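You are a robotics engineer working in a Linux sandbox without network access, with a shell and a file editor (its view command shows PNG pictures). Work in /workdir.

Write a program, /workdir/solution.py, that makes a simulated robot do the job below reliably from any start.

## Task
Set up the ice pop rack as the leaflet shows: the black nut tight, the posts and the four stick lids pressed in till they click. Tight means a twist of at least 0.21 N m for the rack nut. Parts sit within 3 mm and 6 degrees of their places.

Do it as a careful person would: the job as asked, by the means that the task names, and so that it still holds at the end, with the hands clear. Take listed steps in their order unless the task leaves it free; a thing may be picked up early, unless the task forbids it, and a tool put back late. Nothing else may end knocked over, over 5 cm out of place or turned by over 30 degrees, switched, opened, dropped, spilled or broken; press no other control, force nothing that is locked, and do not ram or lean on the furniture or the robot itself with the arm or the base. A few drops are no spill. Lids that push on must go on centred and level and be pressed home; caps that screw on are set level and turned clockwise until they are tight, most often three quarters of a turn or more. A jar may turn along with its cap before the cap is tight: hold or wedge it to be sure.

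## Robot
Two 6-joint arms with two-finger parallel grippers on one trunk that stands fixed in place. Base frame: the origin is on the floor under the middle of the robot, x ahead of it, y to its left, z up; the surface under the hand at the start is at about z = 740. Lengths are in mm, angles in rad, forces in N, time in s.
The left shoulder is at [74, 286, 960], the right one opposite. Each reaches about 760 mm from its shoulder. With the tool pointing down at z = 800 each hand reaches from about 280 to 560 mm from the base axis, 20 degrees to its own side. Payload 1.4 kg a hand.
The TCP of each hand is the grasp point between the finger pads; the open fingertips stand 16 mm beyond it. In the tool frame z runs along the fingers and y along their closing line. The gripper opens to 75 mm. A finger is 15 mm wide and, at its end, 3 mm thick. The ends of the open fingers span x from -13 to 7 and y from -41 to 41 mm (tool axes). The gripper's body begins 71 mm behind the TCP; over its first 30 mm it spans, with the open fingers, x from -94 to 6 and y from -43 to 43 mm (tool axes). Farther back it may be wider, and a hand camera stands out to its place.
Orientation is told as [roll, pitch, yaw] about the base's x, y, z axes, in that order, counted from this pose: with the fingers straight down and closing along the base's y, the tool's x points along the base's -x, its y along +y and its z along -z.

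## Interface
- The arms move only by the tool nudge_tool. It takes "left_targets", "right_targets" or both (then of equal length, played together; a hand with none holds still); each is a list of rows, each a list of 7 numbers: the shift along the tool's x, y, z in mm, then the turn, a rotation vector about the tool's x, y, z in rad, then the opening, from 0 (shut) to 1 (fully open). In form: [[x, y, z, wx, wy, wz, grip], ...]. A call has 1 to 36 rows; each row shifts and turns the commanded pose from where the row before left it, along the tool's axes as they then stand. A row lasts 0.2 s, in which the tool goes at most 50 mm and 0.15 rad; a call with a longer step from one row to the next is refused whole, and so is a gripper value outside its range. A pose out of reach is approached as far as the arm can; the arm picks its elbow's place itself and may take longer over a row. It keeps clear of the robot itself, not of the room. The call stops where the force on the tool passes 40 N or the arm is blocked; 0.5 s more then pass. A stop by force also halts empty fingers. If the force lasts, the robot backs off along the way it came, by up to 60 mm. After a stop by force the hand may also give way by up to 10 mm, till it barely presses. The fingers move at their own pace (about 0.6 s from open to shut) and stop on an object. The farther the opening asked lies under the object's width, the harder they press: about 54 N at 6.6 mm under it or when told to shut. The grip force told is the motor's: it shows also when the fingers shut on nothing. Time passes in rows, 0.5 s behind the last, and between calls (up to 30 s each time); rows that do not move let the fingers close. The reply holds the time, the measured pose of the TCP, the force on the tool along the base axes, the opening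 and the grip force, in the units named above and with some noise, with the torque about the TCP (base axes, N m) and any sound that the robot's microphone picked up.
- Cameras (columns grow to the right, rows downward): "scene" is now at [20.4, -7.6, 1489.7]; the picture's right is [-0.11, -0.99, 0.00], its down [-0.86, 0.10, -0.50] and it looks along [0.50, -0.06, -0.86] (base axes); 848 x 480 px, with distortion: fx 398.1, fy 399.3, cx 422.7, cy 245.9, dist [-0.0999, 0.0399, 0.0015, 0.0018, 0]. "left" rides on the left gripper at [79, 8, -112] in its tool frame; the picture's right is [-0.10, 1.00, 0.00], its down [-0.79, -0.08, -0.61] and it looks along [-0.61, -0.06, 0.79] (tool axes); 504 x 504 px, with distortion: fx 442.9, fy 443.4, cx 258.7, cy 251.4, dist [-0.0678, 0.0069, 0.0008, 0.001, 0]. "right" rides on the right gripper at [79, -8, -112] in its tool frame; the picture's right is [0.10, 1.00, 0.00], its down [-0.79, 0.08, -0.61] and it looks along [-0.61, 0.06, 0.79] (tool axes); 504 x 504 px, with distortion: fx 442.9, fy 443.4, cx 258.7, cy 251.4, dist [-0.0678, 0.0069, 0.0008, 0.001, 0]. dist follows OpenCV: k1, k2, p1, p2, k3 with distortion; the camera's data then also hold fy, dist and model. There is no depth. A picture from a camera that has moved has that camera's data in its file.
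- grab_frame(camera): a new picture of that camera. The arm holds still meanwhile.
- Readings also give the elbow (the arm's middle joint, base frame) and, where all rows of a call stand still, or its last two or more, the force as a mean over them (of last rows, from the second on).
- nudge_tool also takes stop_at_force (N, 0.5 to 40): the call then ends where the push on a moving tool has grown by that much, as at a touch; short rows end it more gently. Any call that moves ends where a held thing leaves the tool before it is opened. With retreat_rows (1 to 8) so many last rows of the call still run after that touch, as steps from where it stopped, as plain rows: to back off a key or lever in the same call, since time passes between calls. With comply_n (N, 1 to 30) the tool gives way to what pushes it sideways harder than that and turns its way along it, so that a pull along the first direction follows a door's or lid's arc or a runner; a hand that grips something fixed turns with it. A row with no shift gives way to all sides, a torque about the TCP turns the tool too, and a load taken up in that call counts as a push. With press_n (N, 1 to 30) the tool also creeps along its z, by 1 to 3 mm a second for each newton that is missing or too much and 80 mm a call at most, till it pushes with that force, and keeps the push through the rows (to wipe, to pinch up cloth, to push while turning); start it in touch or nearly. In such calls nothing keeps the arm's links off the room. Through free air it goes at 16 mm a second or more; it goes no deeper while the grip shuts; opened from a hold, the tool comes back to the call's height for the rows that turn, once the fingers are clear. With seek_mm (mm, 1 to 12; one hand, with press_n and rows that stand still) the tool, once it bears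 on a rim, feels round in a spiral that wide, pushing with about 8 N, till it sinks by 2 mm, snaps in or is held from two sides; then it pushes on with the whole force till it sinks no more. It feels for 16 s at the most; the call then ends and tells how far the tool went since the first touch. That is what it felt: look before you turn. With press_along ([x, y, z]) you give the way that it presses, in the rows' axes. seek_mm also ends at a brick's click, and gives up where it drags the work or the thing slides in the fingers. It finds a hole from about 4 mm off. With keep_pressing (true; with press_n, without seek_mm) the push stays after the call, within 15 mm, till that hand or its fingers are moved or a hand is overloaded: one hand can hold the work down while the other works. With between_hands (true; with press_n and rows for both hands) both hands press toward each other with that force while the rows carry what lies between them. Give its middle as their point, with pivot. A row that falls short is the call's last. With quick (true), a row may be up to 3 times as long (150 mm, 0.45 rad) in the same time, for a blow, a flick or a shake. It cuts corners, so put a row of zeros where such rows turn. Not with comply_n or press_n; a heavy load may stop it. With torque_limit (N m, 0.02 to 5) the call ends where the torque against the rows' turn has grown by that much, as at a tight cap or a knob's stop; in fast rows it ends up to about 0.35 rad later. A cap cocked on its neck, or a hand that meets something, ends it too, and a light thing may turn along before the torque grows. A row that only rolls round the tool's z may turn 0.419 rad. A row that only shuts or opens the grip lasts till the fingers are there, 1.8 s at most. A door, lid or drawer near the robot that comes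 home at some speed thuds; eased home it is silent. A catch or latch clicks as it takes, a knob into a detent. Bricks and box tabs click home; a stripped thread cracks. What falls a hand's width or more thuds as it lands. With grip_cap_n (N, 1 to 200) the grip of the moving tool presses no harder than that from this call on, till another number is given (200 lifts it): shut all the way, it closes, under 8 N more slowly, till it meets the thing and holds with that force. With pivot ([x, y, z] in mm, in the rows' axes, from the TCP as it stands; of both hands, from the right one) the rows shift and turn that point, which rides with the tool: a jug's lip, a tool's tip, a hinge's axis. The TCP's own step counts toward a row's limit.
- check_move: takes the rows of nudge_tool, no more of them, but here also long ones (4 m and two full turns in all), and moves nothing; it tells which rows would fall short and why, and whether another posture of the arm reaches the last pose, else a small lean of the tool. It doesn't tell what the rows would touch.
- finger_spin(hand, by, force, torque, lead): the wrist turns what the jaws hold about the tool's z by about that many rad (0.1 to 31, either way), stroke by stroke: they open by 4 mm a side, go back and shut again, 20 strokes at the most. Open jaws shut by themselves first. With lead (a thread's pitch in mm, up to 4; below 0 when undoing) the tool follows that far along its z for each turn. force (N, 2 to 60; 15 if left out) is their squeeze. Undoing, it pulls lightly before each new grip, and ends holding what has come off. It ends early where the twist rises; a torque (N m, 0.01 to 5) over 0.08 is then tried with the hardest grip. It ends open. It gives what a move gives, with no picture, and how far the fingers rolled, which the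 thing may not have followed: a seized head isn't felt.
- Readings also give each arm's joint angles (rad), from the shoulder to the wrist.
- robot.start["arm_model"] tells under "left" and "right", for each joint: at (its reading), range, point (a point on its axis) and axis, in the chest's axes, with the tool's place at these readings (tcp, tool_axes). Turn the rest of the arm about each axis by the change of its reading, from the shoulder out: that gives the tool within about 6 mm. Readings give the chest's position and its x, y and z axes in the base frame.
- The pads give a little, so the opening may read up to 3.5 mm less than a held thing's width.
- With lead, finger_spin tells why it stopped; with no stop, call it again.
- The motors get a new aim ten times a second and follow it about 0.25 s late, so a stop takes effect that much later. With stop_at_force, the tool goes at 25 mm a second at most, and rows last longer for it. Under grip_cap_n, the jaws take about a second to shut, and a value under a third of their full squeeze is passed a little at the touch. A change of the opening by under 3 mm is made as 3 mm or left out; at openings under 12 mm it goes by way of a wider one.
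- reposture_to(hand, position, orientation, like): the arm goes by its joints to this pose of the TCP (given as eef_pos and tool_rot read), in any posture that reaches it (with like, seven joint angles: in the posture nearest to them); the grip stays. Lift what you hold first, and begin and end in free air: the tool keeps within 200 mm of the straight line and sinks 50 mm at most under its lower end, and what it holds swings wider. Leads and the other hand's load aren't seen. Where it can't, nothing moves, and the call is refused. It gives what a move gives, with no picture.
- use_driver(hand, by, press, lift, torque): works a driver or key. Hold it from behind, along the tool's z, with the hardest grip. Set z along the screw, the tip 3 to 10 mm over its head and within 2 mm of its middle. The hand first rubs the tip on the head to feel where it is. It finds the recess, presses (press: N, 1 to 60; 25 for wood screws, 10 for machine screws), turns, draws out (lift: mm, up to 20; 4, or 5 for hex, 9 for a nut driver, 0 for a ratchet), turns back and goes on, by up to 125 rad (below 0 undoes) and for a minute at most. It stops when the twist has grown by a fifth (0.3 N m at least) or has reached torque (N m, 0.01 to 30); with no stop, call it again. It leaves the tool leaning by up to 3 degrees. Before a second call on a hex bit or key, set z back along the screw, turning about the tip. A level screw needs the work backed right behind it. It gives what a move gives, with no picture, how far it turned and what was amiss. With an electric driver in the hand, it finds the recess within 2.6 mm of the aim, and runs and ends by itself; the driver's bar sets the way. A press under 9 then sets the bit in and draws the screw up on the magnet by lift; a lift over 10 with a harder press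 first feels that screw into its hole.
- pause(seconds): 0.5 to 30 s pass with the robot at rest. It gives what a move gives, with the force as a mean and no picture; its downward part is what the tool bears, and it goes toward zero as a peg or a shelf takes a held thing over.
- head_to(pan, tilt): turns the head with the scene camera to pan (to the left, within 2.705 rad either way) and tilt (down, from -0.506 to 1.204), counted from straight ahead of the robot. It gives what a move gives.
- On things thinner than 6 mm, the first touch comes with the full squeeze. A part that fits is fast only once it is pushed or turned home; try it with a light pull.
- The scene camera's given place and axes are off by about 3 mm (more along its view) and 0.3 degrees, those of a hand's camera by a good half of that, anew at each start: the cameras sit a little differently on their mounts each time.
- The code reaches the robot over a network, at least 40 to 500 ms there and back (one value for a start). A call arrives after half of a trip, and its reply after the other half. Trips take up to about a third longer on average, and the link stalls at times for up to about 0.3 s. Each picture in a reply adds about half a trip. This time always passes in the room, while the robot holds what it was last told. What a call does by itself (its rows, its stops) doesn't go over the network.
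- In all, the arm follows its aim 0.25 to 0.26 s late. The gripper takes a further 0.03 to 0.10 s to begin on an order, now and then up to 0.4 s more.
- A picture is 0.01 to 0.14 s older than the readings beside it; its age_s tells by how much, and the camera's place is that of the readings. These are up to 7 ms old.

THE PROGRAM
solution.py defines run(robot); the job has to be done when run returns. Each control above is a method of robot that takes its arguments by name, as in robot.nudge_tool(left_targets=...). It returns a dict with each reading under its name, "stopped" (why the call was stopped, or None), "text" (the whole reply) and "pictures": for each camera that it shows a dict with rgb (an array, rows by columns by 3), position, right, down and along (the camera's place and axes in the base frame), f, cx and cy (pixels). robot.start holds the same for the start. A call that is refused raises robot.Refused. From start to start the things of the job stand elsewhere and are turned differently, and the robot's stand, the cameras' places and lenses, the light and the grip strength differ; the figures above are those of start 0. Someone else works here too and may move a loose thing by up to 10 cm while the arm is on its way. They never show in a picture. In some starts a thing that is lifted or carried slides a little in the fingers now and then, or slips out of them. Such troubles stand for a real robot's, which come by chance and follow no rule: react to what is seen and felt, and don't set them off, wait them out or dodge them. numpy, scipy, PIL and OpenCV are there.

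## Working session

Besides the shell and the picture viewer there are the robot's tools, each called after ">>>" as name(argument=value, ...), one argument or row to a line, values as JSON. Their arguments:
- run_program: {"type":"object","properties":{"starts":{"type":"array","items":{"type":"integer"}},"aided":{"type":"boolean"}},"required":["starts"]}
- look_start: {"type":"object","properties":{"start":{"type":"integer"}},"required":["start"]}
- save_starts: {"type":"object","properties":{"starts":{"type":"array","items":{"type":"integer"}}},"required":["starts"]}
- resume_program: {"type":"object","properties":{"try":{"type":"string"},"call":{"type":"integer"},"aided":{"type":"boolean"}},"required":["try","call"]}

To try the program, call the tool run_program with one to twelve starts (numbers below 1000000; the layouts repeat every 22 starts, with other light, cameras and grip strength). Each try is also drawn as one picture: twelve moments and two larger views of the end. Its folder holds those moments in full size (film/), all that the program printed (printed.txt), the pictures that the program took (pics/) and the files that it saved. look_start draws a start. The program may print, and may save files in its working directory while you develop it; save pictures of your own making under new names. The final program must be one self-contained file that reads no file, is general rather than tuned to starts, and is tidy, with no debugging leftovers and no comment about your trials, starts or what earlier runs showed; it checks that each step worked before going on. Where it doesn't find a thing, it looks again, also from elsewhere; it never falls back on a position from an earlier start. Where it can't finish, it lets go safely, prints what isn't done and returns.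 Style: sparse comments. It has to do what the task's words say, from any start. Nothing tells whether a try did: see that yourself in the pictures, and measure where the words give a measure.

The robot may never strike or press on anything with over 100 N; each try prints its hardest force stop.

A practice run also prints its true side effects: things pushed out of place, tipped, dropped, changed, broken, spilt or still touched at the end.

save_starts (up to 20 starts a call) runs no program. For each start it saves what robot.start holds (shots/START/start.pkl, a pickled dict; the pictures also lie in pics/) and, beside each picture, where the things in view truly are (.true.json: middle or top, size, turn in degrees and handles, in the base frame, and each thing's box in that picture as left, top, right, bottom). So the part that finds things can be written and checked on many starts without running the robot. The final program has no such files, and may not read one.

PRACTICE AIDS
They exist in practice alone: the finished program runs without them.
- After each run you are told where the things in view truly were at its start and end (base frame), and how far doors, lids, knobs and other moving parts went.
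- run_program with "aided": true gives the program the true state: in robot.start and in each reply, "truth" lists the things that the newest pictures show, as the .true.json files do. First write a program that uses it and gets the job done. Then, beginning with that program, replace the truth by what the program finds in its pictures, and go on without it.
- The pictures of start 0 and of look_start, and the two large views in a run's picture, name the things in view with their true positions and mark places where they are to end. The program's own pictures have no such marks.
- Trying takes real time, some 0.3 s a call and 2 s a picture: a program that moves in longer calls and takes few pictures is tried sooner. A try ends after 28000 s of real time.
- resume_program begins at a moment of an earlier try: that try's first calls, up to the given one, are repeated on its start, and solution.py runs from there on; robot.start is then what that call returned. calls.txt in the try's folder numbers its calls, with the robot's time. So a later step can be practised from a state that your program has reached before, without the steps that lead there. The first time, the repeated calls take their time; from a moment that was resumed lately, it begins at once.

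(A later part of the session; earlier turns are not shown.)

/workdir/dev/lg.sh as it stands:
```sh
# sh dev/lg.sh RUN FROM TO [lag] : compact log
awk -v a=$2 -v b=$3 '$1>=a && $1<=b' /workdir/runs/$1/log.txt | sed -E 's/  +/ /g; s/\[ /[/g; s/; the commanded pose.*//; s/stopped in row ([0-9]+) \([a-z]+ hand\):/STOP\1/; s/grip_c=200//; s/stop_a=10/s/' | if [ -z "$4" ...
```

```bash
cd /workdir; W=200 sh dev/lg.sh 027_start113 0 125
```

```text
 0 0.0 J.survey
 0 0.0 J.scan (462, 3) 12
 1 2.8 - r 9 at [204.5 -483. 979.4] F [-0.5 -0.5 -0.2] Tz 0.01 w 75.0 
 2 7.7 - l 20 at [407.7 96.4 1078.2] F [-0.3 0.5 -0.1] Tz -0.02 w 75.0 
 3 7.7 look 0.2s
 4 11.1 - l 10 at [422.8 193.5 1084.5] F [0.5 -1.1 0.2] Tz 0.05 w 75.0 
 5 11.1 look 0.1s
 6 13.6 - l 7 at [387. 400.9 1050.6] F [0.2 0. 0.4] Tz 0.00 w 75.0 
 7 13.6 look 0.1s
 8 20.8 - l 29 at [330.3 205. 1161.7] F [0.8 -0.2 1.8] Tz 0.06 w 75.0 
 9 20.8 look 0.1s
 10 23.4 - l 7 at [242.6 105.7 1274.2] F [-1.7 -0.5 -1.3] Tz -0.01 w 75.0 
 11 23.4 look 0.1s
 12 27.6 - l 15 at [204.8 479.6 981.3] F [0.3 -0.3 -0.7] Tz 0.03 w 75.0 
 13 30.5 - r 11 at [375.6 -170.5 969.9] F [-0.5 0.1 -0.7] Tz -0.01 w 75.0 
 14 30.5 look 0.1s
 15 34.0 - r 11 at [385.3 -433.8 1098.7] F [1. -1.1 1.6] Tz -0.05 w 75.0 
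 16 34.0 look 0.1s
 17 38.9 - r 18 at [178.5 128.1 1082. ] F [-0.9 -1.2 -0.5] Tz 0.02 w 75.0 
 18 38.9 look 0.1s
 19 44.2 - r 21 at [238.3 -147.2 1114.9] F [0.6 1. 1.2] Tz 0.02 w 75.0 
 20 44.2 look 0.1s
 21 47.1 - r 8 at [358.6 -194.3 1193.9] F [0.6 1.9 0.5] Tz -0.04 w 75.0 
 22 47.1 look 0.1s
 23 49.9 - r 8 at [289.2 -402. 1095.5] F [-0.2 0.6 0.3] Tz 0.01 w 75.0 
 24 49.9 look 0.1s
 25 53.3 - r 11 at [216.4 -447.4 1095.7] F [-0.5 1.2 -1.7] Tz 0.02 w 75.0 
 26 53.3 look 0.1s
 26 53.3 found base[360.7 -49.8 793.1] l0
 26 53.3 found mold board[384.8 314.7 754.8] l0
 26 53.3 found lid board[365.7 -364.7 773. ] l0
 26 53.3 found plate[468. -73.7 756.5] l0
 26 53.3 found plate rest[468. -73.7 747. ] l0
 26 53.3 found nut[220.8 273.1 751.3] l0
 26 53.3 found round mold[442.3 161.9 783.7] l0
 26 53.3 found round mold[259.4 129. 783.6] l0
 26 53.3 found flat mold[246.6 -96.4 785.2] l0
 26 53.3 found flat mold[482.6 373. 791.5] l0
 26 53.3 found round lid[379.2 -269.8 763.1] l99
 26 53.3 found round lid[557.1 -302.6 764.9] l110
 26 53.3 found flat lid[288.6 -484.1 763.2] l106
 26 53.3 found flat lid[261.6 -171.8 759.5] l108
 26 53.3 found post[305. 319.9 793.4] l0
 26 53.3 found post[308.3 369.8 793.4] l0
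 26 53.3 STATE [] cpu 21
 26 53.3 J.make_room
 26 53.3 J.pick flat lid[261.6 -171.8 759.5] l108 left w10 pitch100 skew0 cost9.1
 27 79.6 - r 16 at [195.2 -487. 981.7] F [0.1 -0.5 1. ] Tz 0.06 w 75.0 
 28 85.8 - l 27 at [272.5 -171.3 832.2] F [1. -2.6 -0.6] Tz -0.01 w 75.0 
 29 85.8 look 0.5s base 0.69 d5.2; plate 0.57 d5.4; flat mold 0.63 d5.4; flat lid 0.80 d6.1;
 30 88.0 - l 1 at [269.2 -171.9 829.1] F [-0.6 3.1 -0.3] Tz 0.01 w 24.4  
 31 89.3 - l 3 at [275.2 -172.1 833.1] F [-1.7 2.7 0.5] Tz 0.01 w 24.4 
 32 91.3 - l 6 at [280. -169.5 795.2] F [0.7 -1.7 -0.2] Tz 0.00 w 24.4 
 33 92.3 - l 1 at [281. -173.2 794.1] F [-1.2 2.8 0.1] Tz -0.01 w 24.4 
 34 93.2 - l 1 at [279.1 -170.6 793. ] F [1.3 -3.7 -0.2] Tz -0.01 w 24.4 
 35 94.2 - l 1 at [281. -173.8 795.1] F [-0.4 -1.1 -0.2] Tz 0.01 w 24.4 
 36 96.2 - l 6 at [281.1 -171.2 772.6] F [-1.4 2.6 0.1] Tz 0.00 w 24.4 s 
 37 97.3 - l 1 at [281. -172. 772.8] F [0.3 -1.7 1.6] Tz 0.01 w 9.0  
 38 98.9 - l 4 at [279.4 -171.2 795.1] F [1.8 -2.6 -0.5] Tz 0.00 w 9.0 held [261. -171. 781.8] 
 39 98.9 look 0.9s base 0.53 d1.6; flat mold 0.56 d1.4; flat lid 0.85 d1.3; round lid 0.81 d1.7;
 39 98.9 J.put flat lid[261.2 -169.9 780.9] l105 left w10 pitch100 skew0 cost9.1 table[430.1 475.1 758.4] l107 False
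 40 107.2 - l 31 at [447. 467.6 799.5] F [-0.6 -1.1 9.6] Tz 0.01 w 9.1 held [430.9 477.2 784.5] 
 40 107.2 J.lower left table[430.1 475.1 758.4] l107
 41 107.2 tracked [0.7 0.2 3.2] [-1.1 -23.1 -0.3]
 41 107.2 look 1.0s flat lid 0.91 d11.5;
 41 107.2 !! SETBACK the flat lid has turned in the hand
 42 111.0 - l 8 at [447.4 466.5 884.1] F [0.3 0.1 -0.1] Tz 0.00 w 9.0 held [434.1 474.3 858.3] 
 43 111.0 regained mold board [1.5 32.6 0. ] was 0.09
 43 111.0 W.lose flat mold[482.2 372.8 791.6] l0
 43 111.0 look 1.5s flat lid 0.78 d0.1; mold board 0.70 d32.2; BAD flat mold 0.01/0.73
 43 111.0 J.put flat lid[434.4 474.6 858.1] l130 left w10 pitch100 skew0 cost9.1 table[295.1 475.1 758.4] l107 False
 44 114.8 - l 6 at [315.4 461.4 796.7] F [-1.8 -0.8 0.1] Tz -0.04 w 9.0 held [294.5 473.5 778.8] 
 44 114.8 J.lower left table[295.1 475.1 758.4] l107
 45 114.8 W.lose post[308. 369.7 793.4] l0
 45 114.8 look 0.8s mold board 0.61 d2.3; flat lid 0.81 d0.1; BAD post 0.31/0.46
 46 117.5 - l 4 at [316.5 463.2 784.4] F [-1.2 0.8 0.3] Tz 0.01 w 9.0 held [295.5 475.4 766.7] 
 47 119.2 - l 5 at [315.7 463.7 776.1] F [-0.4 -1.2 3.3] Tz 0.03 w 9.0 held [294.7 476. 758.3] s 
 48 120.2 - l 1 at [315.4 464.4 776.8] F [-1. 0.3 0.5] Tz -0.01 w 9.0 held [294.4 476.6 759.1] 
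 49 121.5 - l 1 at [315.5 464.2 776.8] F [-0.6 -0.1 0.7] Tz 0.02 w 18.1 held [294.5 476.4 759.1]  
 50 123.4 - l 6 at [328.4 459.4 834.2] F [0.7 -0.4 -0.9] Tz -0.02 w 18.1 
 50 123.4 J.install post
 50 123.4 J.scan (40, 3) 2
 51 132.4 - l 7 at [432.1 344.5 968.9] F [-0.3 0.9 -1.1] Tz 0.00 w 74.8 
 52 132.4 look 0.3s mold board 0.74 d2.0;
 53 135.6 - l 9 at [511.2 381.4 918. ] F [-0.9 0.5 -0.2] Tz 0.02 w 74.8 
 54 135.6 look 0.3s mold board 0.66 d0.7; flat lid 0.87 d1.5;
 54 135.6 identified flat mold[497.4 478.5 751.9] l85 [27.1 95.8 9.2]
 54 135.6 J.scan (37, 3) 2
 55 141.3 - l 18 at [198.7 314.4 998. ] F [0.4 -0.3 -0.1] Tz 0.00 w 74.8 
 56 141.3 regained post [0.2 22.1 0.1] was 0.08
 56 141.3 look 0.3s mold board 0.74 d1.4; flat mold 0.82 d1.4; flat lid 0.82 d1.8; nut 0.87 d1.8; post 0.63 d22.8;
 57 143.9 - l 6 at [206. 296.2 994.6] F [-0.4 -0.2 -1.1] Tz -0.01 w 74.8 
 58 143.9 look 0.3s mold board 0.78 d0.9; flat mold 0.83 d1.7; flat lid 0.87 d1.3; post 0.59 d0.7; nut 0.86 d0.5;
 58 143.9 J.pick post[304.1 392.4 793.4] l0 left w18 pitch30 skew0 cost2.7
 59 152.9 - l 9 at [296.6 357. 871.9] F [-0.1 -0.1 -0.2] Tz 0.02 w 74.8 
 60 152.9 look 0.2s mold board 0.83 d0.8; flat mold 0.80 d0.8; flat lid 0.80 d0.7; post 0.61 d0.8; post 0.70 d1.3;
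 61 154.9 - l 1 at [295.6 357.4 870.9] F [0.7 0. 0.3] Tz -0.01 w 32.1  
 62 156.8 - l 6 at [300.6 376.4 838.3] F [0. 0.2 0.1] Tz 0.00 w 32.1 
 63 157.8 - l 1 at [300.5 376.4 837.6] F [-0.1 -0.4 0.9] Tz -0.03 w 32.1 
 64 159.8 - l 6 at [302.1 387.3 819.2] F [-0.4 0.2 -0.4] Tz 0.00 w 32.1 s 
 65 160.9 - l 1 at [302.2 387.3 819. ] F [-0.6 0. 1.7] Tz -0.03 w 16.5  
 66 162.5 - l 4 at [301.4 386.8 842.1] F [-0.8 0.7 -0.7] Tz 0.02 w 16.5 held [302.5 391.8 772.3] 
 67 162.5 look 1.0s mold board 0.83 d0.6; flat mold 0.84 d0.9; flat lid 0.84 d0.7; post 0.66 d0.7; post 0.69 d0.6;
 67 162.5 J.put post[302.7 392.9 816.2] l1 left w18 pitch30 skew0 cost2.7 base[361.6 -191.6 752.6] l0 True
 68 169.3 - l 23 at [357.8 -186.3 846.9] F [-0.1 0. 1.1] Tz 0.03 w 16.5 held [361.9 -189.7 777.2] 
 68 169.3 J.lower left base[361.6 -191.6 752.6] l0
 69 169.3 W.lose plate[468.5 -73.4 756.5] l0
 69 169.3 look 1.4s lid board 0.77 d2.0; round lid 0.81 d2.5; round lid 0.84 d2.9; post 0.63 d0.1; BAD plate 0.11/0.35
 70 172.6 - l 4 at [357.3 -187.6 833. ] F [-1.9 2.9 -0.2] Tz 0.01 w 16.5 held [361.3 -190.9 763.3] 
 71 174.2 - l 4 at [357.6 -187.3 824.4] F [0.6 -0.6 -0.6] Tz 0.00 w 16.5 held [361.5 -190.6 754.8] s 
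 72 175.6 - l 3 at [357. -188.2 821.3] F [-0.4 0.8 -1.5] Tz 0.00 w 16.5 held [361. -191.5 751.6] s 
 72 175.6 J.press left
 73 177.6 - l 6 at [350.8 -177.7 811.8] F [-0.1 -1.7 0.4] Tz 0.00 w 16.5 held [352.7 -177.8 741.9] 
 74 178.5 - l 1 at [350.4 -179.1 812.5] F [-1.1 3.1 -0.3] Tz 0.02 w 16.5 held [352.3 -179.2 742.6] 
 74 178.5 !! SETBACK the post does not click
 75 180.9 - l 8 at [351.1 -179.6 902.1] F [-1.4 2.5 -1.1] Tz 0.02 w 16.5 held [352.9 -180.1 832.2] 
 76 180.9 look 1.0s lid board 0.71 d1.0; round lid 0.80 d0.9; round lid 0.80 d0.7; post 0.71 d0.4;
 76 180.9 J.put post[354.4 -181.9 876.4] l3 left w18 pitch30 skew0 cost2.7 base[361.5 -191.4 752.5] l0 True
 77 184.7 - l 8 at [360.6 -184.2 845.6] F [-2.1 2.2 -0.6] Tz 0.00 w 16.5 held [360.6 -189.6 775.7] 
 77 184.7 J.lower left base[361.5 -191.4 752.5] l0
 78 184.7 look 1.0s lid board 0.83 d1.9; round lid 0.77 d2.0; post 0.60 d0.2;
 79 187.6 - l 4 at [360.1 -185.9 835.4] F [-0.2 -1.2 -0.8] Tz 0.01 w 16.5 held [360.5 -191.4 765.6] 
 80 188.5 - l 1 at [360.6 -186.1 833.3] F [-0.9 1. -1. ] Tz 0.00 w 16.5 held [361.1 -191.7 763.5] 
 81 190.0 - l 4 at [360.5 -186.2 823.3] F [-0.4 -0.7 -0.4] Tz 0.00 w 16.5 held [361.4 -191.4 753.5] s 
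 81 190.0 J.press left
 82 191.8 - l 5 at [355.6 -177.3 815.7] F [-1.1 0.6 -0.3] Tz 0.01 w 16.5 held [354.8 -179.5 745.7] 
 83 193.5 - l 5 at [351.5 -169.8 809.8] F [-1.6 1.8 -1. ] Tz 0.01 w 16.5 held [349.4 -169.6 739.8] 
 84 194.9 - l 3 at [351.7 -172.1 810.8] F [2. -2.6 1.9] Tz 0.01 w 16.5 held [349.7 -172.1 740.8] 
 84 194.9 !! SETBACK the post does not click
 85 197.1 - l 7 at [355.3 -176. 895.5] F [-1.2 2.4 -1.1] Tz -0.01 w 16.5 held [354.3 -177.1 825.5] 
 86 197.1 W.lose round lid[380.6 -270.4 761.7] l99
 86 197.1 look 1.3s post 0.54 d0.1; BAD lid board 0.09/0.52 round lid 0.06/0.97
 86 197.1 J.put post[354.1 -177.2 866.2] l5 left w18 pitch30 skew0 cost2.7 base[361.4 -191.5 752.5] l0 True
 87 202.2 - l 13 at [356.3 -188.3 847.1] F [-0.9 3.3 -1.3] Tz -0.02 w 16.5 held [360.9 -188.9 777.2] 
 87 202.2 J.lower left base[361.4 -191.5 752.5] l0
 88 202.2 look 1.0s lid board 0.66 d1.3; round lid 0.82 d1.3; post 0.65 d0.1;
 89 205.0 - l 4 at [354.8 -189.4 830.7] F [1.2 -3. -1.5] Tz -0.03 w 16.5 held [360. -190. 760.8] 
 90 206.0 - l 1 at [356.3 -193.3 836.4] F [-0.4 2.3 -1.3] Tz 0.01 w 16.5 held [361.8 -194.5 766.5] 
 91 207.0 - l 1 at [356. -189.3 831.5] F [0.3 -2.4 -1.8] Tz 0.03 w 16.5 held [361.1 -189.7 761.5] 
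 92 207.9 - l 1 at [356.5 -190.3 834.3] F [1. -2.9 -0.7] Tz -0.01 w 16.5 held [361.9 -191.3 764.4] 
 93 209.7 - l 5 at [355.9 -191.2 825. ] F [2.5 -4.2 -1.4] Tz 0.01 w 16.5 held [361.1 -192. 755.1] s 
 94 211.0 - l 3 at [355.9 -191.5 822. ] F [-1.8 3.5 -0.9] Tz -0.01 w 16.5 held [361.2 -192.3 752.1] s 
 94 211.0 J.press left
 95 213.2 - l 6 at [347.6 -177.3 813.9] F [-1.8 3.7 -1.1] Tz -0.02 w 16.5 held [350.1 -173.8 744. ] 
 96 214.2 - l 1 at [349.2 -179.1 816.8] F [-1.1 1.7 0.5] Tz 0.00 w 16.5 held [351.8 -175.8 746.8] 
 96 214.2 !! SETBACK the post does not click
 97 215.7 - l 4 at [350.1 -180.7 839.3] F [-0.9 2.3 0.2] Tz 0.03 w 16.5 held [352.8 -177.8 769.3] 
 97 215.7 J.set_down left
 98 220.8 - l 21 at [519.9 138.4 841.3] F [-1.3 6.1 29.5] Tz -0.08 w 16.5 held [520.3 74.2 813.4] 
 99 222.3 - l 18 at [519.8 138.3 849.6] F [-1.4 2.2 15.3] Tz -0.01 w 16.5 held [521. 73. 824.2] s STOP4 the force on the tool passed its limit at 45 N (the readings are from after the stop)
 99 222.3 J.let_go left
 99 222.3 W.lose post[519.8 115.1 837. ] l73
100 223.5 - l 1 at [515.9 136.4 847.4] F [-3.9 0.4 9.6] Tz 0.22 w 30.8  
100 223.5 J.install post
100 223.5 J.scan (37, 3) 2
102 233.0 - l 39 at [508.2 -3.7 903.1] F [1.5 -0.9 1.3] Tz 0.04 w 75.0 
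103 233.0 look 0.2s
104 240.1 - l 29 at [204.8 468.4 977.3] F [1.3 0.7 -0.1] Tz -0.02 w 75.0 
105 243.5 - r 13 at [314.1 -100.1 942.6] F [0.7 0.4 0.1] Tz 0.03 w 75.0 
106 243.5 look 0.5s flat mold 0.86 d1.2; BAD base 0.02/0.41
106 243.5 identified plate[504. -64.8 756.3] l0 [0.6 0.1 100. ]
106 243.5 J.scan (37, 3) 2
107 252.9 - r 15 at [331.1 -294.1 938.8] F [-1.1 -0.1 0.2] Tz 0.01 w 75.0 
108 252.9 look 0.6s plate 0.70 d1.2; lid board 0.82 d0.3; BAD base 0.01/0.50
109 260.0 - r 27 at [304.2 -391.4 927.5] F [1.3 0.4 0.4] Tz 0.00 w 75.0 
110 260.0 look 0.3s lid board 0.84 d2.0; flat mold 0.74 d1.2;
110 260.0 identified round lid[380. -269.8 761.7] l99 [22. -96.4 -15. ]
110 260.0 J.scan (39, 3) 2
111 265.3 - r 17 at [194.9 -485.8 980. ] F [-1.2 0.2 -1.7] Tz -0.02 w 75.0 
112 268.7 - l 13 at [460.9 170.4 920. ] F [-0.9 1. -0.3] Tz -0.02 w 75.0 
113 268.7 look 0.5s plate 0.75 d2.5; BAD round mold 0.11/0.46
114 271.7 - l 7 at [433.3 269.9 1046.5] F [-0.6 -1.5 -1.2] Tz 0.01 w 75.0 
115 271.7 W.lose round mold[441.8 162.2 783.8] l0
115 271.7 look 0.6s plate 0.73 d2.1; mold board 0.86 d2.3; flat mold 0.86 d2.1; round mold 0.69 d3.0; BAD base 0.01/0.62 round mold 0.02/1.00
115 271.7 identified post[519.3 130.5 748. ] l86 [34.3 93.7 6.4]
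115 271.7 J.scan (239, 3) 2
116 284.6 - l 17 at [335.5 58.1 980.9] F [0.3 -0.1 -0.3] Tz 0.00 w 75.0 
117 284.6 look 0.6s plate 0.72 d1.2; round mold 0.79 d0.7; post 0.61 d2.7; BAD base 0.00/0.94
118 289.2 - l 14 at [203.7 468.6 977.2] F [0.8 0.4 0.8] Tz -0.02 w 75.0 
119 295.2 - r 26 at [268.7 -151.6 1021. ] F [0.9 -0.9 0.3] Tz 0.04 w 75.0 
120 295.2 look 0.7s plate 0.67 d2.9; round lid 0.94 d1.5; BAD base 0.01/0.96 post 0.41/0.46
120 295.2 J.pick post[305.5 342.4 793.3] l0 left w18 pitch50 skew0 cost3.2
121 303.6 - r 26 at [194.9 -486.8 980.6] F [-0.6 0.6 -0.2] Tz 0.01 w 75.0 
122 307.7 - l 17 at [271.8 381.7 863.1] F [0.6 1.3 0.4] Tz -0.01 w 75.0 
123 307.7 W.lose post[519.8 133. 749.9] l86
123 307.7 look 0.7s plate 0.51 d0.9; mold board 0.76 d1.6; lid board 0.55 d3.2; flat mold 0.81 d2.5; round lid 0.83 d2.0; round lid 0.73 d3.0; round mold 0.81 d1.5; post 0.72 d1.7; nut 0.94 d1.7; BAD 
124 310.0 - l 1 at [271. 381.1 862.2] F [0.6 -0.3 0.9] Tz 0.03 w 31.4  
125 312.0 - l 6 at [292.5 358.9 838.3] F [-0.7 -0.2 -0.5] Tz 0.00 w 31.4 
```

View /workdir/runs/027_start113/film.png

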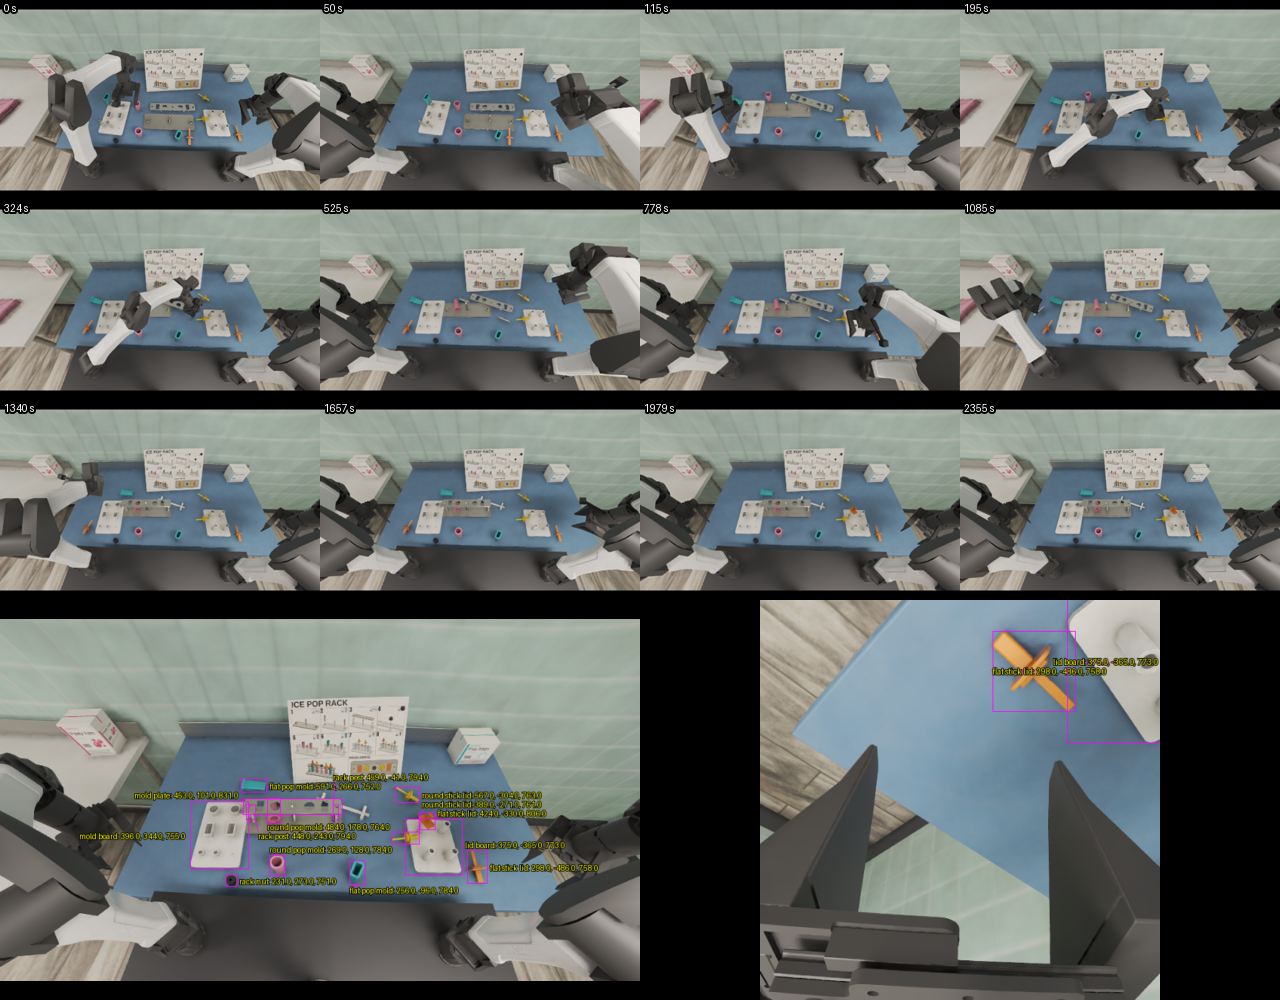

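```bash
cd /workdir; cat src/d_space.py; cat src/c_arm.py; ls runs/027_start113 | head -20; sed -n 38,43p runs/027_start113/calls.txt | cut -c1-1500
```

```text
# ---------------------------------------------------------------- free space

CELL = 2.5
CORNER = np.array([-120.0, -880.0])
GRID = (440, 704)
CELLS = np.stack(np.meshgrid(*[np.arange(n) * CELL + c for n, c in zip(GRID, CORNER)], indexing="ij"), -1)
PLATFORM = np.array([164.0, 460.0, 858.0])
GROWTH = [cv2.getStructuringElement(shape, (3, 3)) for shape in (cv2.MORPH_RECT, cv2.MORPH_CROSS)]


def cell_of(points):
    index = ((points[..., :2] - CORNER) / CELL + 0.5).astype(np.int32)
    return np.clip(index[..., 0], 0, GRID[0] - 1), np.clip(index[..., 1], 0, GRID[1] - 1)


def robot_heights():
    x, y = CELLS[..., X], CELLS[..., Y]
    heights = np.full(GRID, TABLE, np.float32)
    heights[(x < PLATFORM[X]) & (np.abs(y) < PLATFORM[Y])] = PLATFORM[Z]
    heights[np.hypot(x - 60, np.abs(y) - 300) < 55] = 1010
    heights[np.hypot(x + 30, y) < 70] = 1600
    return heights


def off_platform(balls):
    """How far balls keep from the platform that the arms stand on."""
    return (norm(np.maximum(np.abs(balls[..., :3]) - PLATFORM, 0), axis=-1) - balls[..., 3]).min(-1)


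def blind_heights():
    """What to keep clear of before anything has been seen."""
    return np.maximum(robot_heights(), np.float32(np.where(CELLS[..., X] > 600, 1030, 880 * (CELLS[..., X] > 170))))


def stamp(heights, shape, pose):
    """Raises the height map to the top of a shape."""
    pieces = apply(pose, shape.slices.reshape(-1, 3)).reshape(shape.slices.shape)
    layer = np.zeros(GRID, np.float32)
    for piece in pieces[np.argsort(pieces[..., Z].max(1))]:
        hull = cv2.convexHull(np.int32((piece[:, 1::-1] - CORNER[::-1]) / CELL * 16))
        cv2.fillConvexPoly(layer, hull, float(piece[:, Z].max()), shift=4)
    return np.maximum(heights, layer)


class Space:
    """A height map of the obstacles, grown sideways in steps of one cell."""

    def __init__(self, heights):
        levels = [np.int16(np.round(heights * 10))]
        for k in range(26):
            levels.append(cv2.dilate(levels[-1], GROWTH[k % 2]))
        self.levels = np.array(levels)

    def gap(self, balls, margin):
        """The least height of the balls over whatever lies within margin of them."""
        level = np.minimum((balls[..., 3] + margin) / CELL + 0.3, len(self.levels) - 1).astype(np.int32)
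        return (balls[..., Z] - balls[..., 3] - self.levels[(level, *cell_of(balls))] / 10).min(-1)

    def floor(self, points):
        """The height of the table, or of the board on it, under points."""
        return np.minimum(self.levels[0][cell_of(points)] / 10, TABLE + BOARD)

    def in_sight(self, points, eyes):
        rise = np.array([12.0, 25, 40, 60, 80, 105, 130])[:, None]
        rays = (eyes - points)[..., None, :]
        steps = points[..., None, :] + rays * rise / np.maximum(rays[..., Z:], 150)
        return (steps[..., Z] * 10 > self.levels[0][cell_of(steps)]).all(-1)

    def route(self, arm, goal, hand, rng):
        """Postures that lead the arm to goal, clear of the obstacles; None if there are none."""
        ends = np.array([arm.q, goal])
        nodes = list(ends)
        for q in ends:
            tool = arm.frames(q)[6]
            inward = unit((shoulder(arm.side) - tool[:3, 3]) * [1, 1, 0])
            high = np.array([q[0], 0.1, 1.45, 0.9, np.pi / 2, q[5]])
            nodes += [q + share * (high - q) for share in (0.25, 0.5, 1)]
            nodes += [arm.rough_joints(shift(*inward * pull + [0, 0, up]) @ tool)
                      for up, pull in ((35, 0), (80, 0), (80, 50), (140, 30))]
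        for margin, extra in ((14, 0), (14, 14), (7, 14)):
            nodes += [ends[rng.integers(2)] + rng.normal(0, 0.3, 6) for _ in range(extra)]
            usable = [q for q in nodes[2:] if slack(q) > 0.05 and self.gap(arm.balls(q, hand), margin) > margin]
            route = self.cheapest(arm, nodes[:2] + usable, hand, margin)
            if route:
                return route
        return None

    def cheapest(self, arm, nodes, hand, margin):
        ends = arm.balls(np.array(nodes[:2]), hand)
        tight = np.minimum(self.gap(ends[:, :, None], 0), 0) - 0.5

        def free(a, b):
            balls = arm.balls(between(a, b, 0.025), hand)
            moved_by = norm(balls[:, None, :, :3] - ends[..., :3], axis=-1)
            needed = np.minimum((0.25 * moved_by - 2).min(1), margin)
            least = (0.25 * moved_by - 2 + tight).min(1)
            return (self.gap(balls[:, :, None], np.maximum(needed, 0)[..., None]) > np.minimum(least, margin)).all()

        def cost(a, b):
            return norm((nodes[a] - nodes[b]) * [1.5, 1.2, 1, 0.8, 0.8, 0.6]) + 0.15

        queue, settled = [(0.0, 0.0, (0,))], set()
        while queue:
            _, spent, path = heapq.heappop(queue)
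            at = path[-1]
            if at in settled or (len(path) > 1 and not free(nodes[path[-2]], nodes[at])):
                continue
            if at == 1:
                return [nodes[k] for k in path[1:]]
            settled.add(at)
            for k in set(range(len(nodes))) - settled:
                total = spent + cost(at, k)
                heapq.heappush(queue, (total + (cost(k, 1) if k != 1 else 0), total, path + (k,)))
        return None


# ---------------------------------------------------------------- arms

OPEN = 75.0
PARKED = np.array([-0.9, -0.1, 1.9, 1.2, np.pi / 2, 0.0])

# How an arm truly differs from its readings: its mount, joint zeros, sag under weight, the camera's
# mount, and a remainder that holds only near the posture of the last picture.
MOUNT, ZEROS, SAG, LENS, LOCAL = slice(0, 6), slice(6, 12), slice(12, 16), slice(16, 22), slice(22, 28)
ERROR_MEAN = np.r_[0, 0, 0, 0, -0.012, 0, np.zeros(6), 0.0007, 0.002, 0.009, 0.016, 0, 0, -1, np.zeros(9)]
ERROR_SPREAD = np.r_[11, 8, 8, rad([0.4, 0.5, 0.4]), rad([0.7, 0.7, 0.7, 3.2, 3.2, 3.2]), 0.0005, 0.002, 0.005, 0.008,
                     1.2, 1.2, 1.2, rad([0.2] * 3), 0.7, 0.7, 0.7, rad([0.16] * 3)]
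JOINT_GIVE = rad([0.13, 0.13, 0.13, 3.5, 3.5, 3.5])  # per N m


def camera_pose(picture):
    u, _, v = np.linalg.svd(np.c_[picture["right"], picture["down"], picture["along"]])
    pose = shift(*picture["position"])
    pose[:3, :3] = u @ v
    return pose


def straight(a, b):
    """Closely spaced poses from a to b."""
    v = untwist(inv(a) @ b)
    return a @ twist(np.linspace(0, 1, int(max(norm(v[:3]) / 2, norm(v[3:]) / 0.006)) + 25)[:, None] * v)


def paced(poses, step):
    """Picks rows from closely spaced poses: at most step mm apart, easing in and out."""
    distance, angle = apart(poses[:-1], poses[1:])
    effort = np.r_[0, np.cumsum(np.maximum(distance, angle * 330))] / step
    if effort[-1] < 0.5:
        return poses[-1:]
    shares = np.cumsum([0.5] + [1] * int(np.ceil(max(effort[-1] - 1.4, 0))) + [0.6, 0.3])
    return poses[np.minimum(np.searchsorted(effort, effort[-1] * shares / shares[-1] - 1e-9), len(poses) - 1)]


def between(a, b, step):
    return np.linspace(a, b, int(np.abs(b - a).max() / step) + 2)


class Arm:
    def __init__(self, robot, name):
        self.robot, self.name, self.side = robot, name, 1 if name == "left" else -1
        self.slot = np.arange(len(ERROR_MEAN)) + (name == "right") * len(ERROR_MEAN)
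        self.heard, self.held_width = "", 0.0
        self.held = self.grasp = self.taken = None
        self.read(robot.start)
        self.command, self.opening = self.pose, OPEN
        self.lead = self.free_lead = np.zeros(6)
        self.lens = robot.start["pictures"][name]
        self.lens_mount, self.lens_offsets = inv(self.pose) @ camera_pose(self.lens), [np.zeros(6)]
        self.error, self.anchor = ERROR_MEAN.copy(), self.q

    def read(self, reply):
        self.pose = shift(*reply[self.name + "_eef_pos"])
        self.pose[:3, :3] = Rotation.from_euler("xyz", reply[self.name + "_tool_rot"]).as_matrix() @ DOWN[:3, :3]
        self.q = solve(self.side, self.pose)
        self.force = np.array(reply[self.name + "_ft_force"], float)
        self.torque = np.array(reply[self.name + "_torque"], float)
        self.width = reply[self.name + "_grip_width"]
        text = reply.get("text", "")
        self.stopped = bool(reply.get("stopped")) or "out of reach" in text
        self.cornered = "would meet the robot's body" in text
        self.heard += " ".join(line for line in text.split("\n") if line.startswith("heard"))

    def picture(self):
        """Takes a picture; its camera's place also tells where the arm has come to rest."""
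        picture = self.robot.grab_frame(camera=self.name)["pictures"][self.name]
        camera = camera_pose(picture)
        self.lens_offsets.append(untwist(inv(self.pose @ self.lens_mount) @ camera))
        self.pose = camera @ inv(self.lens_mount @ twist(np.mean(self.lens_offsets, 0)))
        self.q = solve(self.side, self.pose)
        return picture

    def mount(self):
        return about(shoulder(self.side), twist(self.error[MOUNT]))

    def sag(self, q):
        return np.r_[0, self.error[SAG], 0] * gravity_torques(self.side, q)

    def frames(self, q):
        return self.mount() @ chain(self.side, q + self.error[ZEROS])

    def nearness(self, q):
        return np.exp(-norm(q - self.anchor) / 0.8)

    def local(self, q):
        return self.lens_mount @ twist(self.nearness(q) * self.error[LOCAL]) @ inv(self.lens_mount)

    def tool(self, q=None):
        """The true pose of the tool at the joint readings q."""
        q = self.q if q is None else q
        return self.frames(q + self.sag(q))[6] @ self.local(q)

    def eye(self):
        """The camera's pose in the tool's frame."""
        return self.lens_mount @ twist(self.error[LENS])

    def sensitivity(self, q, point):
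        """How each of the errors shifts and turns a point that rides with the camera."""
        def turning(centres, axes):
            return np.c_[np.cross(axes, point - centres), axes].T

        def floating(pose):
            return np.c_[np.r_[pose[:3, :3], np.zeros((3, 3))], turning(pose[:3, 3], pose[:3, :3].T)]

        joints, camera = turning(*joint_lines(self.side, self.frames(q))), floating(self.tool(q) @ self.eye())
        sagging = (joints * gravity_torques(self.side, q))[:, 1:5]
        return np.c_[floating(shift(*shoulder(self.side))), joints, sagging, camera, camera]

    def rough_joints(self, tools):
        return solve(self.side, inv(self.mount()) @ tools) - self.error[ZEROS]

    def joints(self, tool):
        """The joint readings at which the tool truly has this pose."""
        q = self.rough_joints(tool)
        for _ in range(2):
            q = self.rough_joints(tool @ inv(self.local(q))) - self.sag(q)
        return q

    def reaches(self, tool):
        return slack(self.joints(tool)) > 0

    def balls(self, q, hand):
        """Balls round the forearm and wrist, and those of hand (given in the tool's frame)."""
        frames = self.frames(q)
        parts = [carry(frames[..., k, :, :], np.array([[*at, r]])) for k, at, r in ARM_BALLS]
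        camera = (88, 8 * self.side, -122, 17)
        return np.concatenate(parts + [carry(frames[..., 6, :, :], np.vstack([camera, hand]))], -2)

    def hand(self, sway=0.0):
        """Balls round the hand and what it holds, which may turn in the jaws by so many rad."""
        balls = hand_balls(max(self.width, self.opening))
        if not self.held:
            return balls
        load = carry(self.held.pose, self.held.shape.balls)
        load[:, 3] += sway * np.maximum(norm(load[:, :3] - PAD, axis=1) - 40, 0)
        return np.vstack([balls, load])

    def shut(self):
        return self.width < 0.8

    def holding(self):
        """Whether the jaws still stand as they did on taking the part."""
        return self.held and not self.shut() and abs(self.width - self.held_width) < 5

    def squared(self, pose):
        """A held part's pose, keeping only the slide and the turn that the shut jaws allow."""
        off = untwist(shift(*-PAD) @ pose @ self.grasp @ shift(*PAD))
        return about(PAD, twist(off * [1, 0, 1, 0, 1, 0])) @ inv(self.grasp)

    def clicked(self):
        return "snap" in self.heard

    def play(self, poses, **options):
        """Commands these poses, one to a row, within the joints' ranges. False if the move was stopped."""
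        poses = chain(self.side, np.clip(solve(self.side, np.array(poses)), LOW + 0.005, HIGH - 0.005))[:, 6]
        for first in range(0, len(poses), 36):
            goals = poses[first:first + 36]
            steps = untwist(inv(np.array([self.command, *goals[:-1]])) @ goals)
            rows = [[*step, self.opening / OPEN] for step in steps.tolist()]
            try:
                self.read(self.robot.nudge_tool(**{self.name + "_targets": rows}, **options))
            except self.robot.Refused as refusal:
                raise Setback(f"a move was refused: {refusal}") from None
            self.command = self.pose if self.stopped else goals[-1]
            if self.stopped:
                return False
        return True

    def travel(self, route):
        """Goes through free air by way of these postures."""
        legs = [chain(self.side, between(a, b, 0.004))[:, 6] for a, b in zip([self.q, *route], route)]
        fading = np.linspace(1, 0, len(legs[0]))[:, None] * untwist(inv(legs[0][0]) @ self.command)
        goal, legs[0] = legs[-1][-1], legs[0] @ twist(fading)
        self.play([pose for leg in legs for pose in paced(leg, 42)])
        miss = apart(self.pose, goal)[0]
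        if miss > (14 if self.held else 8):
            self.command = self.pose
        self.settle()
        self.free_lead = self.lead
        if self.stopped or miss > 30:
            raise Setback(f"the {self.name} arm was stopped on its way")

    def settle(self):
        """Notes how far the command has to lead the tool in free air."""
        self.lead = solve(self.side, self.command) - self.q

    def command_for(self, tool):
        return chain(self.side, self.joints(tool) + self.lead)[6]

    def follow(self, tools, **options):
        return self.play([self.command_for(tool) for tool in tools], **options)

    def slide(self, tool, step=20, **options):
        """Leads the command straight to a true pose, whatever holds the tool back."""
        return self.play(paced(straight(self.command, self.command_for(tool)), step), **options)

    def near(self, tool, step, within):
        """Goes straight to a true pose and corrects until it is about that close; False if it cannot."""
        if not self.reaches(tool):
            return False
        for _ in range(4):
            distance, angle = apart(self.tool(), tool)
            if distance + 90 * angle < within:
                break
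            self.settle()
            if not self.slide(tool, step) or apart(self.command, chain(self.side, self.q + self.free_lead)[6])[0] > 7:
                self.lead = self.free_lead
                self.relax()
                return False
        self.settle()
        return True

    def reach(self, tool, step, within):
        if not self.near(tool, step, within):
            raise Setback(f"the {self.name} arm is held back")

    def relax(self):
        """Takes back the push of a tool that is in touch."""
        self.play(paced(straight(self.command, chain(self.side, self.q + self.lead)[6]), 8))

    def wiggle(self):
        """How far the tool follows a gentle wiggle of 12 mm."""
        middle, ends = shift(z=1) @ self.command, []
        for side in (6, -6, 0):
            self.play(paced(straight(self.command, middle @ shift(y=side)), 4))
            ends.append(self.tool())
        return apart(*ends[:2])[0]

    def grip(self, opening, force=200):
        self.opening = float(np.clip(opening, 0, OPEN))
        self.play([self.command], grip_cap_n=force)

    def yielding(self, q, force):
        """How far the joints give when the tool pushes with this force."""
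        frames = chain(self.side, q)
        points, axes = joint_lines(self.side, frames)
        return JOINT_GIVE * (np.cross(frames[..., 6:, :3, 3] - points, force) * axes).sum(-1) / 1000


calls.txt
film
film.png
lk
log.txt
ov
pics
printed.txt
solution.py
state_0026.pkl
state_0236.pkl
state_0419.pkl
state_0547.pkl
state_0571.pkl
state_0755.pkl
state_0793.pkl
state_0911.pkl
38 98.9 s nudge_tool
39 99.1 s grab_frame
40 107.2 s nudge_tool
41 107.5 s grab_frame
42 111.0 s nudge_tool
43 111.2 s grab_frame
```

```bash
cd /workdir; cat dev/rv.py; cat src/a_geometry.py | sed -n 1,174p
```

```text
"rebuild views of a run: job = load(run, state); v = view(job, run, call)"
from h import *
import json, re, os, pickle
def picmap(run):
    calls=[int(l.split()[0]) for l in open(f'/workdir/runs/{run}/calls.txt') if 'grab_frame' in l]
    if run>='020': calls=sorted(int(f[5:9]) for f in os.listdir(f'/workdir/runs/{run}/lk'))
    files=sorted((f for f in glob.glob(f'/workdir/runs/{run}/pics/*.png') if '/000_' not in f),key=lambda f:int(os.path.basename(f).split('_')[0]))
    assert len(calls)==len(files),(len(calls),len(files))
    return dict(zip(calls,files))
def picture(f):
    p=json.load(open(f[:-3]+'json')); p['rgb']=cv2.imread(f)[...,::-1].copy(); return p
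def width(run,call,name):
    w=75.
    for l in open(f'/workdir/runs/{run}/log.txt'):
        m=re.match(r'\s*(\d+) +\S+ +- (.) .* w ([\d.]+)',l)
        if m and int(m[1])<call and m[2]==name[0]: w=float(m[3])
    return w
def load(run,call,pre='state'):
    st=pickle.load(open(f'/workdir/runs/{run}/{pre}_{call:04d}.pkl','rb'))
    start={'pictures':{n:picture(f'/workdir/runs/{run}/pics/000_{n}.png') for n in ('left','right')}}
    for n in ('left','right'): start.update({n+'_eef_pos':[300,0,950],n+'_tool_rot':[0,0,0],n+'_ft_force':[0,0,0],n+'_torque':[0,0,0],n+'_grip_width':75})
    job=Job(Fake(start)); w=job.world
    for a,d in zip(w.arms,st['arms']): a.__dict__.update(d)
    w.covariance,w.seated,w.lost=np.float64(st['cov']),st['seated'],st['lost']
    if 'scenery' in st: w.scenery=np.float32(st['scenery'])+740
    w.things=[Thing(*t[:3]) for t in st['things']]
    for t,rec in zip(w.things,st['things']):
        if len(rec)>3 and rec[3]: t.holder=w.arms[rec[3]=='right']; t.holder.held=t
    if w.things: w.rack.shape=rack_shape(w.seated)
    return job
def view(job,run,call):
    f=picmap(run)[call]; p=picture(f); arm=job.world.arms['right' in f]
    arm.pose=camera_pose(p)@inv(arm.lens_mount@twist(np.mean(arm.lens_offsets,0))); arm.q=solve(arm.side,arm.pose); arm.width=width(run,call,arm.name)
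    v=View(arm,p); v.rgb=p['rgb']; v.call=call; job.world.attend(v); return v
def show(items,path='/tmp/m.png',cols=3):
    ims=[]
    for v,poses in items:
        im=v.rgb[:400].copy()
        for k,(shape,pose) in enumerate(poses): draw(v,im,shape,pose,col=[(255,0,0),(0,0,255),(0,200,0),(255,255,0)][k%4])
        cv2.putText(im,str(v.call),(5,392),0,.8,(255,255,0),2); ims.append(im)
    sheet(ims,min(cols,len(ims)),path)
def at(run,call):
    "the world just before the look at this call, and its view"
    job=load(run,call,'lk/look'); return job.world,view(job,run,call)
def crop(v,poses,box,k=3):
    x0,y0,x1,y1=box; im=cv2.resize(v.rgb,None,fx=k,fy=k,interpolation=cv2.INTER_CUBIC)
    for n,(shape,pose) in enumerate(poses): draw(v,im,shape,pose,col=[(255,0,0),(0,0,255),(255,255,0)][n%3],k=k)
    return im[y0*k:y1*k,x0*k:x1*k]
"""Sets up the ice pop rack: posts, plate, nut, molds and lids, in the leaflet's order.

The hand cameras find the parts by fitting their shapes to edges; the same fits calibrate the arms.
Lengths are in mm, angles in rad, poses are 4 x 4 matrices.
"""

import heapq
from collections import namedtuple
from functools import cache, cached_property

import cv2
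import numpy as np
from scipy.linalg import block_diag
from scipy.spatial.transform import Rotation

TABLE = 740.0
DOWN = np.diag([-1.0, 1.0, -1.0, 1.0])
X, Y, Z = range(3)
rad = np.radians
norm = np.linalg.norm


class Setback(Exception):
    """A step did not work and has to be planned again."""


# ---------------------------------------------------------------- poses


def identity(shape):
    return np.broadcast_to(np.eye(4), shape + (4, 4)).copy()


def spin(axis, angle):
    m = identity(np.shape(angle))
    i, j = (axis + 1) % 3, (axis + 2) % 3
    m[..., i, i] = m[..., j, j] = np.cos(angle)
    m[..., j, i] = np.sin(angle)
    m[..., i, j] = -m[..., j, i]
    return m


def shift(x=0.0, y=0.0, z=0.0):
    m = identity(np.broadcast(x, y, z).shape)
    m[..., X, 3], m[..., Y, 3], m[..., Z, 3] = x, y, z
    return m


def inv(m):
    out = identity(m.shape[:-2])
    out[..., :3, :3] = np.swapaxes(m[..., :3, :3], -1, -2)
    out[..., :3, 3:] = -out[..., :3, :3] @ m[..., :3, 3:]
    return out


def apply(m, points):
    if np.ndim(points) == 1:
        return m[..., :3, :3] @ points + m[..., :3, 3]
    return points @ np.swapaxes(m[..., :3, :3], -1, -2) + m[..., None, :3, 3]


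def twist(v):
    """The pose with shift v[:3] and rotation vector v[3:]."""
    v = np.array(v, float)
    m = identity(v.shape[:-1])
    m[..., :3, :3] = Rotation.from_rotvec(v[..., 3:]).as_matrix()
    m[..., :3, 3] = v[..., :3]
    return m


def untwist(m):
    return np.concatenate([m[..., :3, 3], Rotation.from_matrix(m[..., :3, :3]).as_rotvec()], -1)


def apart(a, b):
    """Distance and angle between two poses."""
    v = untwist(inv(a) @ b)
    return norm(v[..., :3], axis=-1), norm(v[..., 3:], axis=-1)


def about(point, m):
    return shift(*point) @ m @ shift(*-np.asarray(point))


def unit(v):
    return v / (norm(v, axis=-1, keepdims=True) + 1e-9)


def align(a, b):
    """The least turn that takes the direction a to b."""
    axis = np.cross(a, b)
    return twist([0, 0, 0, *unit(axis) * np.arctan2(norm(axis), np.dot(a, b))])


def lean(m):
    return np.arccos(np.clip(m[..., Z, Z], -1, 1))


def lattice(*axes):
    return [a.ravel() for a in np.meshgrid(*axes, indexing="ij")]


# ---------------------------------------------------------------- arm kinematics

UPPER_ARM, FOREARM, ELBOW_BEND, WRIST_DROP = 264.0, np.hypot(245, 60), np.arctan2(60, 245), 74.0
WRIST = np.array([-44.0, 0.0, -166.3])
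JOINT_AXES = (Z, Y, Y, Y, X, Z)
LOW = np.array([-2.2, -1.2, ELBOW_BEND + 0.12, -1.535, 0.035, -2.059])
HIGH = np.array([1.9, 2.059, 2.9, 1.535, 3.106, 2.059])


def shoulder(side):
    return np.array([60.0, 300.0 * side, 960.0])


def chain(side, q):
    """The frames of the six joints and of the tool."""
    q = np.moveaxis(q, -1, 0)
    links = (
        spin(Z, -side * q[0]),
        shift(x=20) @ spin(Y, q[1]),
        shift(z=UPPER_ARM) @ spin(Y, q[2] - np.pi / 2),
        shift(245, 0, 60) @ spin(Y, q[3] - np.pi / 2),
        shift(z=-WRIST_DROP) @ spin(X, side * (q[4] - np.pi / 2)),
        spin(Z, side * q[5]),
        DOWN @ shift(*-WRIST),
    )
    frames = [shift(*shoulder(side))]
    for link in links:
        frames.append(frames[-1] @ link)
    return np.stack(frames[1:], -3)


def joint_lines(side, frames):
    signs = (-side, 1, 1, 1, side, side)
    axes = np.stack([signs[j] * frames[..., j, :3, a] for j, a in enumerate(JOINT_AXES)], -2)
    return frames[..., :6, :3, 3], axes


def solve(side, pose):
    """Joint angles for tool poses; for a pose out of reach the elbow is straight, which is under its range."""
    w = apply(pose, WRIST) - shoulder(side)
    azimuth = np.arctan2(w[..., Y], w[..., X])
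    m = spin(Z, -azimuth) @ pose @ DOWN
    pitch = np.arctan2(m[..., 0, 2], m[..., 2, 2])
    roll = np.arcsin(np.clip(-m[..., 1, 2], -1, 1))
    yaw = np.arctan2(m[..., 1, 0], m[..., 1, 1])
    x = np.hypot(w[..., X], w[..., Y]) - 20 + WRIST_DROP * np.sin(pitch)
    z = w[..., Z] + WRIST_DROP * np.cos(pitch)
    cosine = (x * x + z * z - UPPER_ARM**2 - FOREARM**2) / (2 * UPPER_ARM * FOREARM)
    elbow = np.arccos(np.clip(cosine, -1, 1))
    q2 = np.arctan2(x, z) - np.arctan2(FOREARM * np.sin(elbow), UPPER_ARM + FOREARM * np.cos(elbow))
    q3 = elbow + ELBOW_BEND
    q4 = (pitch - q2 - q3) % (2 * np.pi) - np.pi
    return np.stack([-side * azimuth, q2, q3, q4, np.pi / 2 + side * roll, side * yaw], -1)


def slack(q):
    return np.minimum(q - LOW, HIGH - q).min(-1)


def gravity_torques(side, q):
    """What the links' weight puts on the joints, in N m."""
    frames = chain(side, q)
    p, axes = joint_lines(side, frames)
    hand = apply(frames[..., 6, :, :], np.array([-35.0, 0, -100]))
    centres = [(p[..., j, :] + p[..., j + 1, :]) / 2 for j in (1, 2, 3)] + [p[..., 4, :], hand]
    torques = np.zeros(np.shape(q))
    for j, (centre, mass) in enumerate(zip(centres, (1.2, 1.0, 0.45, 0.4, 0.8)), 2):
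        moment = np.cross(centre[..., None, :] - p, [0, 0, -0.00981 * mass])
        torques[..., :j] += (moment * axes).sum(-1)[..., :j]
    return torques
```

```bash
cd /workdir; W=200 sh dev/lg.sh 027_start113 36 44 lag; ls runs/027_start113/film runs/027_start113/lk | head -40
```

```text
 36 96.2 - l 6 at [281.1 -171.2 772.6] lag [0.5 0.2 -0.3] [0.2 -0.1 -0.1] F [-1.4 2.6 0.1] Tz 0.00 w 24.4 s 
 37 97.3 - l 1 at [281. -172. 772.8] lag [0.6 1. -0.6] [0.4 -0.1 -0.1] F [0.3 -1.7 1.6] Tz 0.01 w 9.0  
 38 98.9 - l 4 at [279.4 -171.2 795.1] lag [0.8 0.6 1. ] [0.1 0. 0.1] F [1.8 -2.6 -0.5] Tz 0.00 w 9.0 held [261. -171. 781.8] 
 39 98.9 look 0.9s base 0.53 d1.6; flat mold 0.56 d1.4; flat lid 0.85 d1.3; round lid 0.81 d1.7;
 39 98.9 J.put flat lid[261.2 -169.9 780.9] l105 left w10 pitch100 skew0 cost9.1 table[430.1 475.1 758.4] l107 False
 40 107.2 - l 31 at [447. 467.6 799.5] lag [-0.8 -1.9 -5.4] [-0.5 0.4 -0.1] F [-0.6 -1.1 9.6] Tz 0.01 w 9.1 held [430.9 477.2 784.5] 
 40 107.2 J.lower left table[430.1 475.1 758.4] l107
 41 107.2 tracked [0.7 0.2 3.2] [-1.1 -23.1 -0.3]
 41 107.2 look 1.0s flat lid 0.91 d11.5;
 41 107.2 !! SETBACK the flat lid has turned in the hand
 42 111.0 - l 8 at [447.4 466.5 884.1] lag [0.5 -0.3 0.6] [-0.1 -0.2 -0.1] F [0.3 0.1 -0.1] Tz 0.00 w 9.0 held [434.1 474.3 858.3] 
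 43 111.0 regained mold board [1.5 32.6 0. ] was 0.09
 43 111.0 W.lose flat mold[482.2 372.8 791.6] l0
 43 111.0 look 1.5s flat lid 0.78 d0.1; mold board 0.70 d32.2; BAD flat mold 0.01/0.73
 43 111.0 J.put flat lid[434.4 474.6 858.1] l130 left w10 pitch100 skew0 cost9.1 table[295.1 475.1 758.4] l107 False
 44 114.8 - l 6 at [315.4 461.4 796.7] lag [0.6 1.5 0.7] [0.4 -0.1 -0. ] F [-1.8 -0.8 0.1] Tz -0.04 w 9.0 held [294.5 473.5 778.8] 
 44 114.8 J.lower left table[295.1 475.1 758.4] l107
runs/027_start113/film:
00_0s.png
01_50s.png
02_115s.png
03_195s.png
04_324s.png
05_525s.png
06_778s.png
07_1085s.png
08_1340s.png
09_1657s.png
10_1979s.png
11_2355s.png

runs/027_start113/lk:
look_0003.pkl
look_0005.pkl
look_0007.pkl
look_0009.pkl
look_0011.pkl
look_0014.pkl
look_0016.pkl
look_0018.pkl
look_0020.pkl
look_0022.pkl
look_0024.pkl
look_0026.pkl
look_0029.pkl
look_0039.pkl
look_0041.pkl
look_0043.pkl
look_0045.pkl
look_0052.pkl
look_0054.pkl
look_0056.pkl
look_0058.pkl
look_0060.pkl
look_0067.pkl
look_0069.pkl
look_0076.pkl
```

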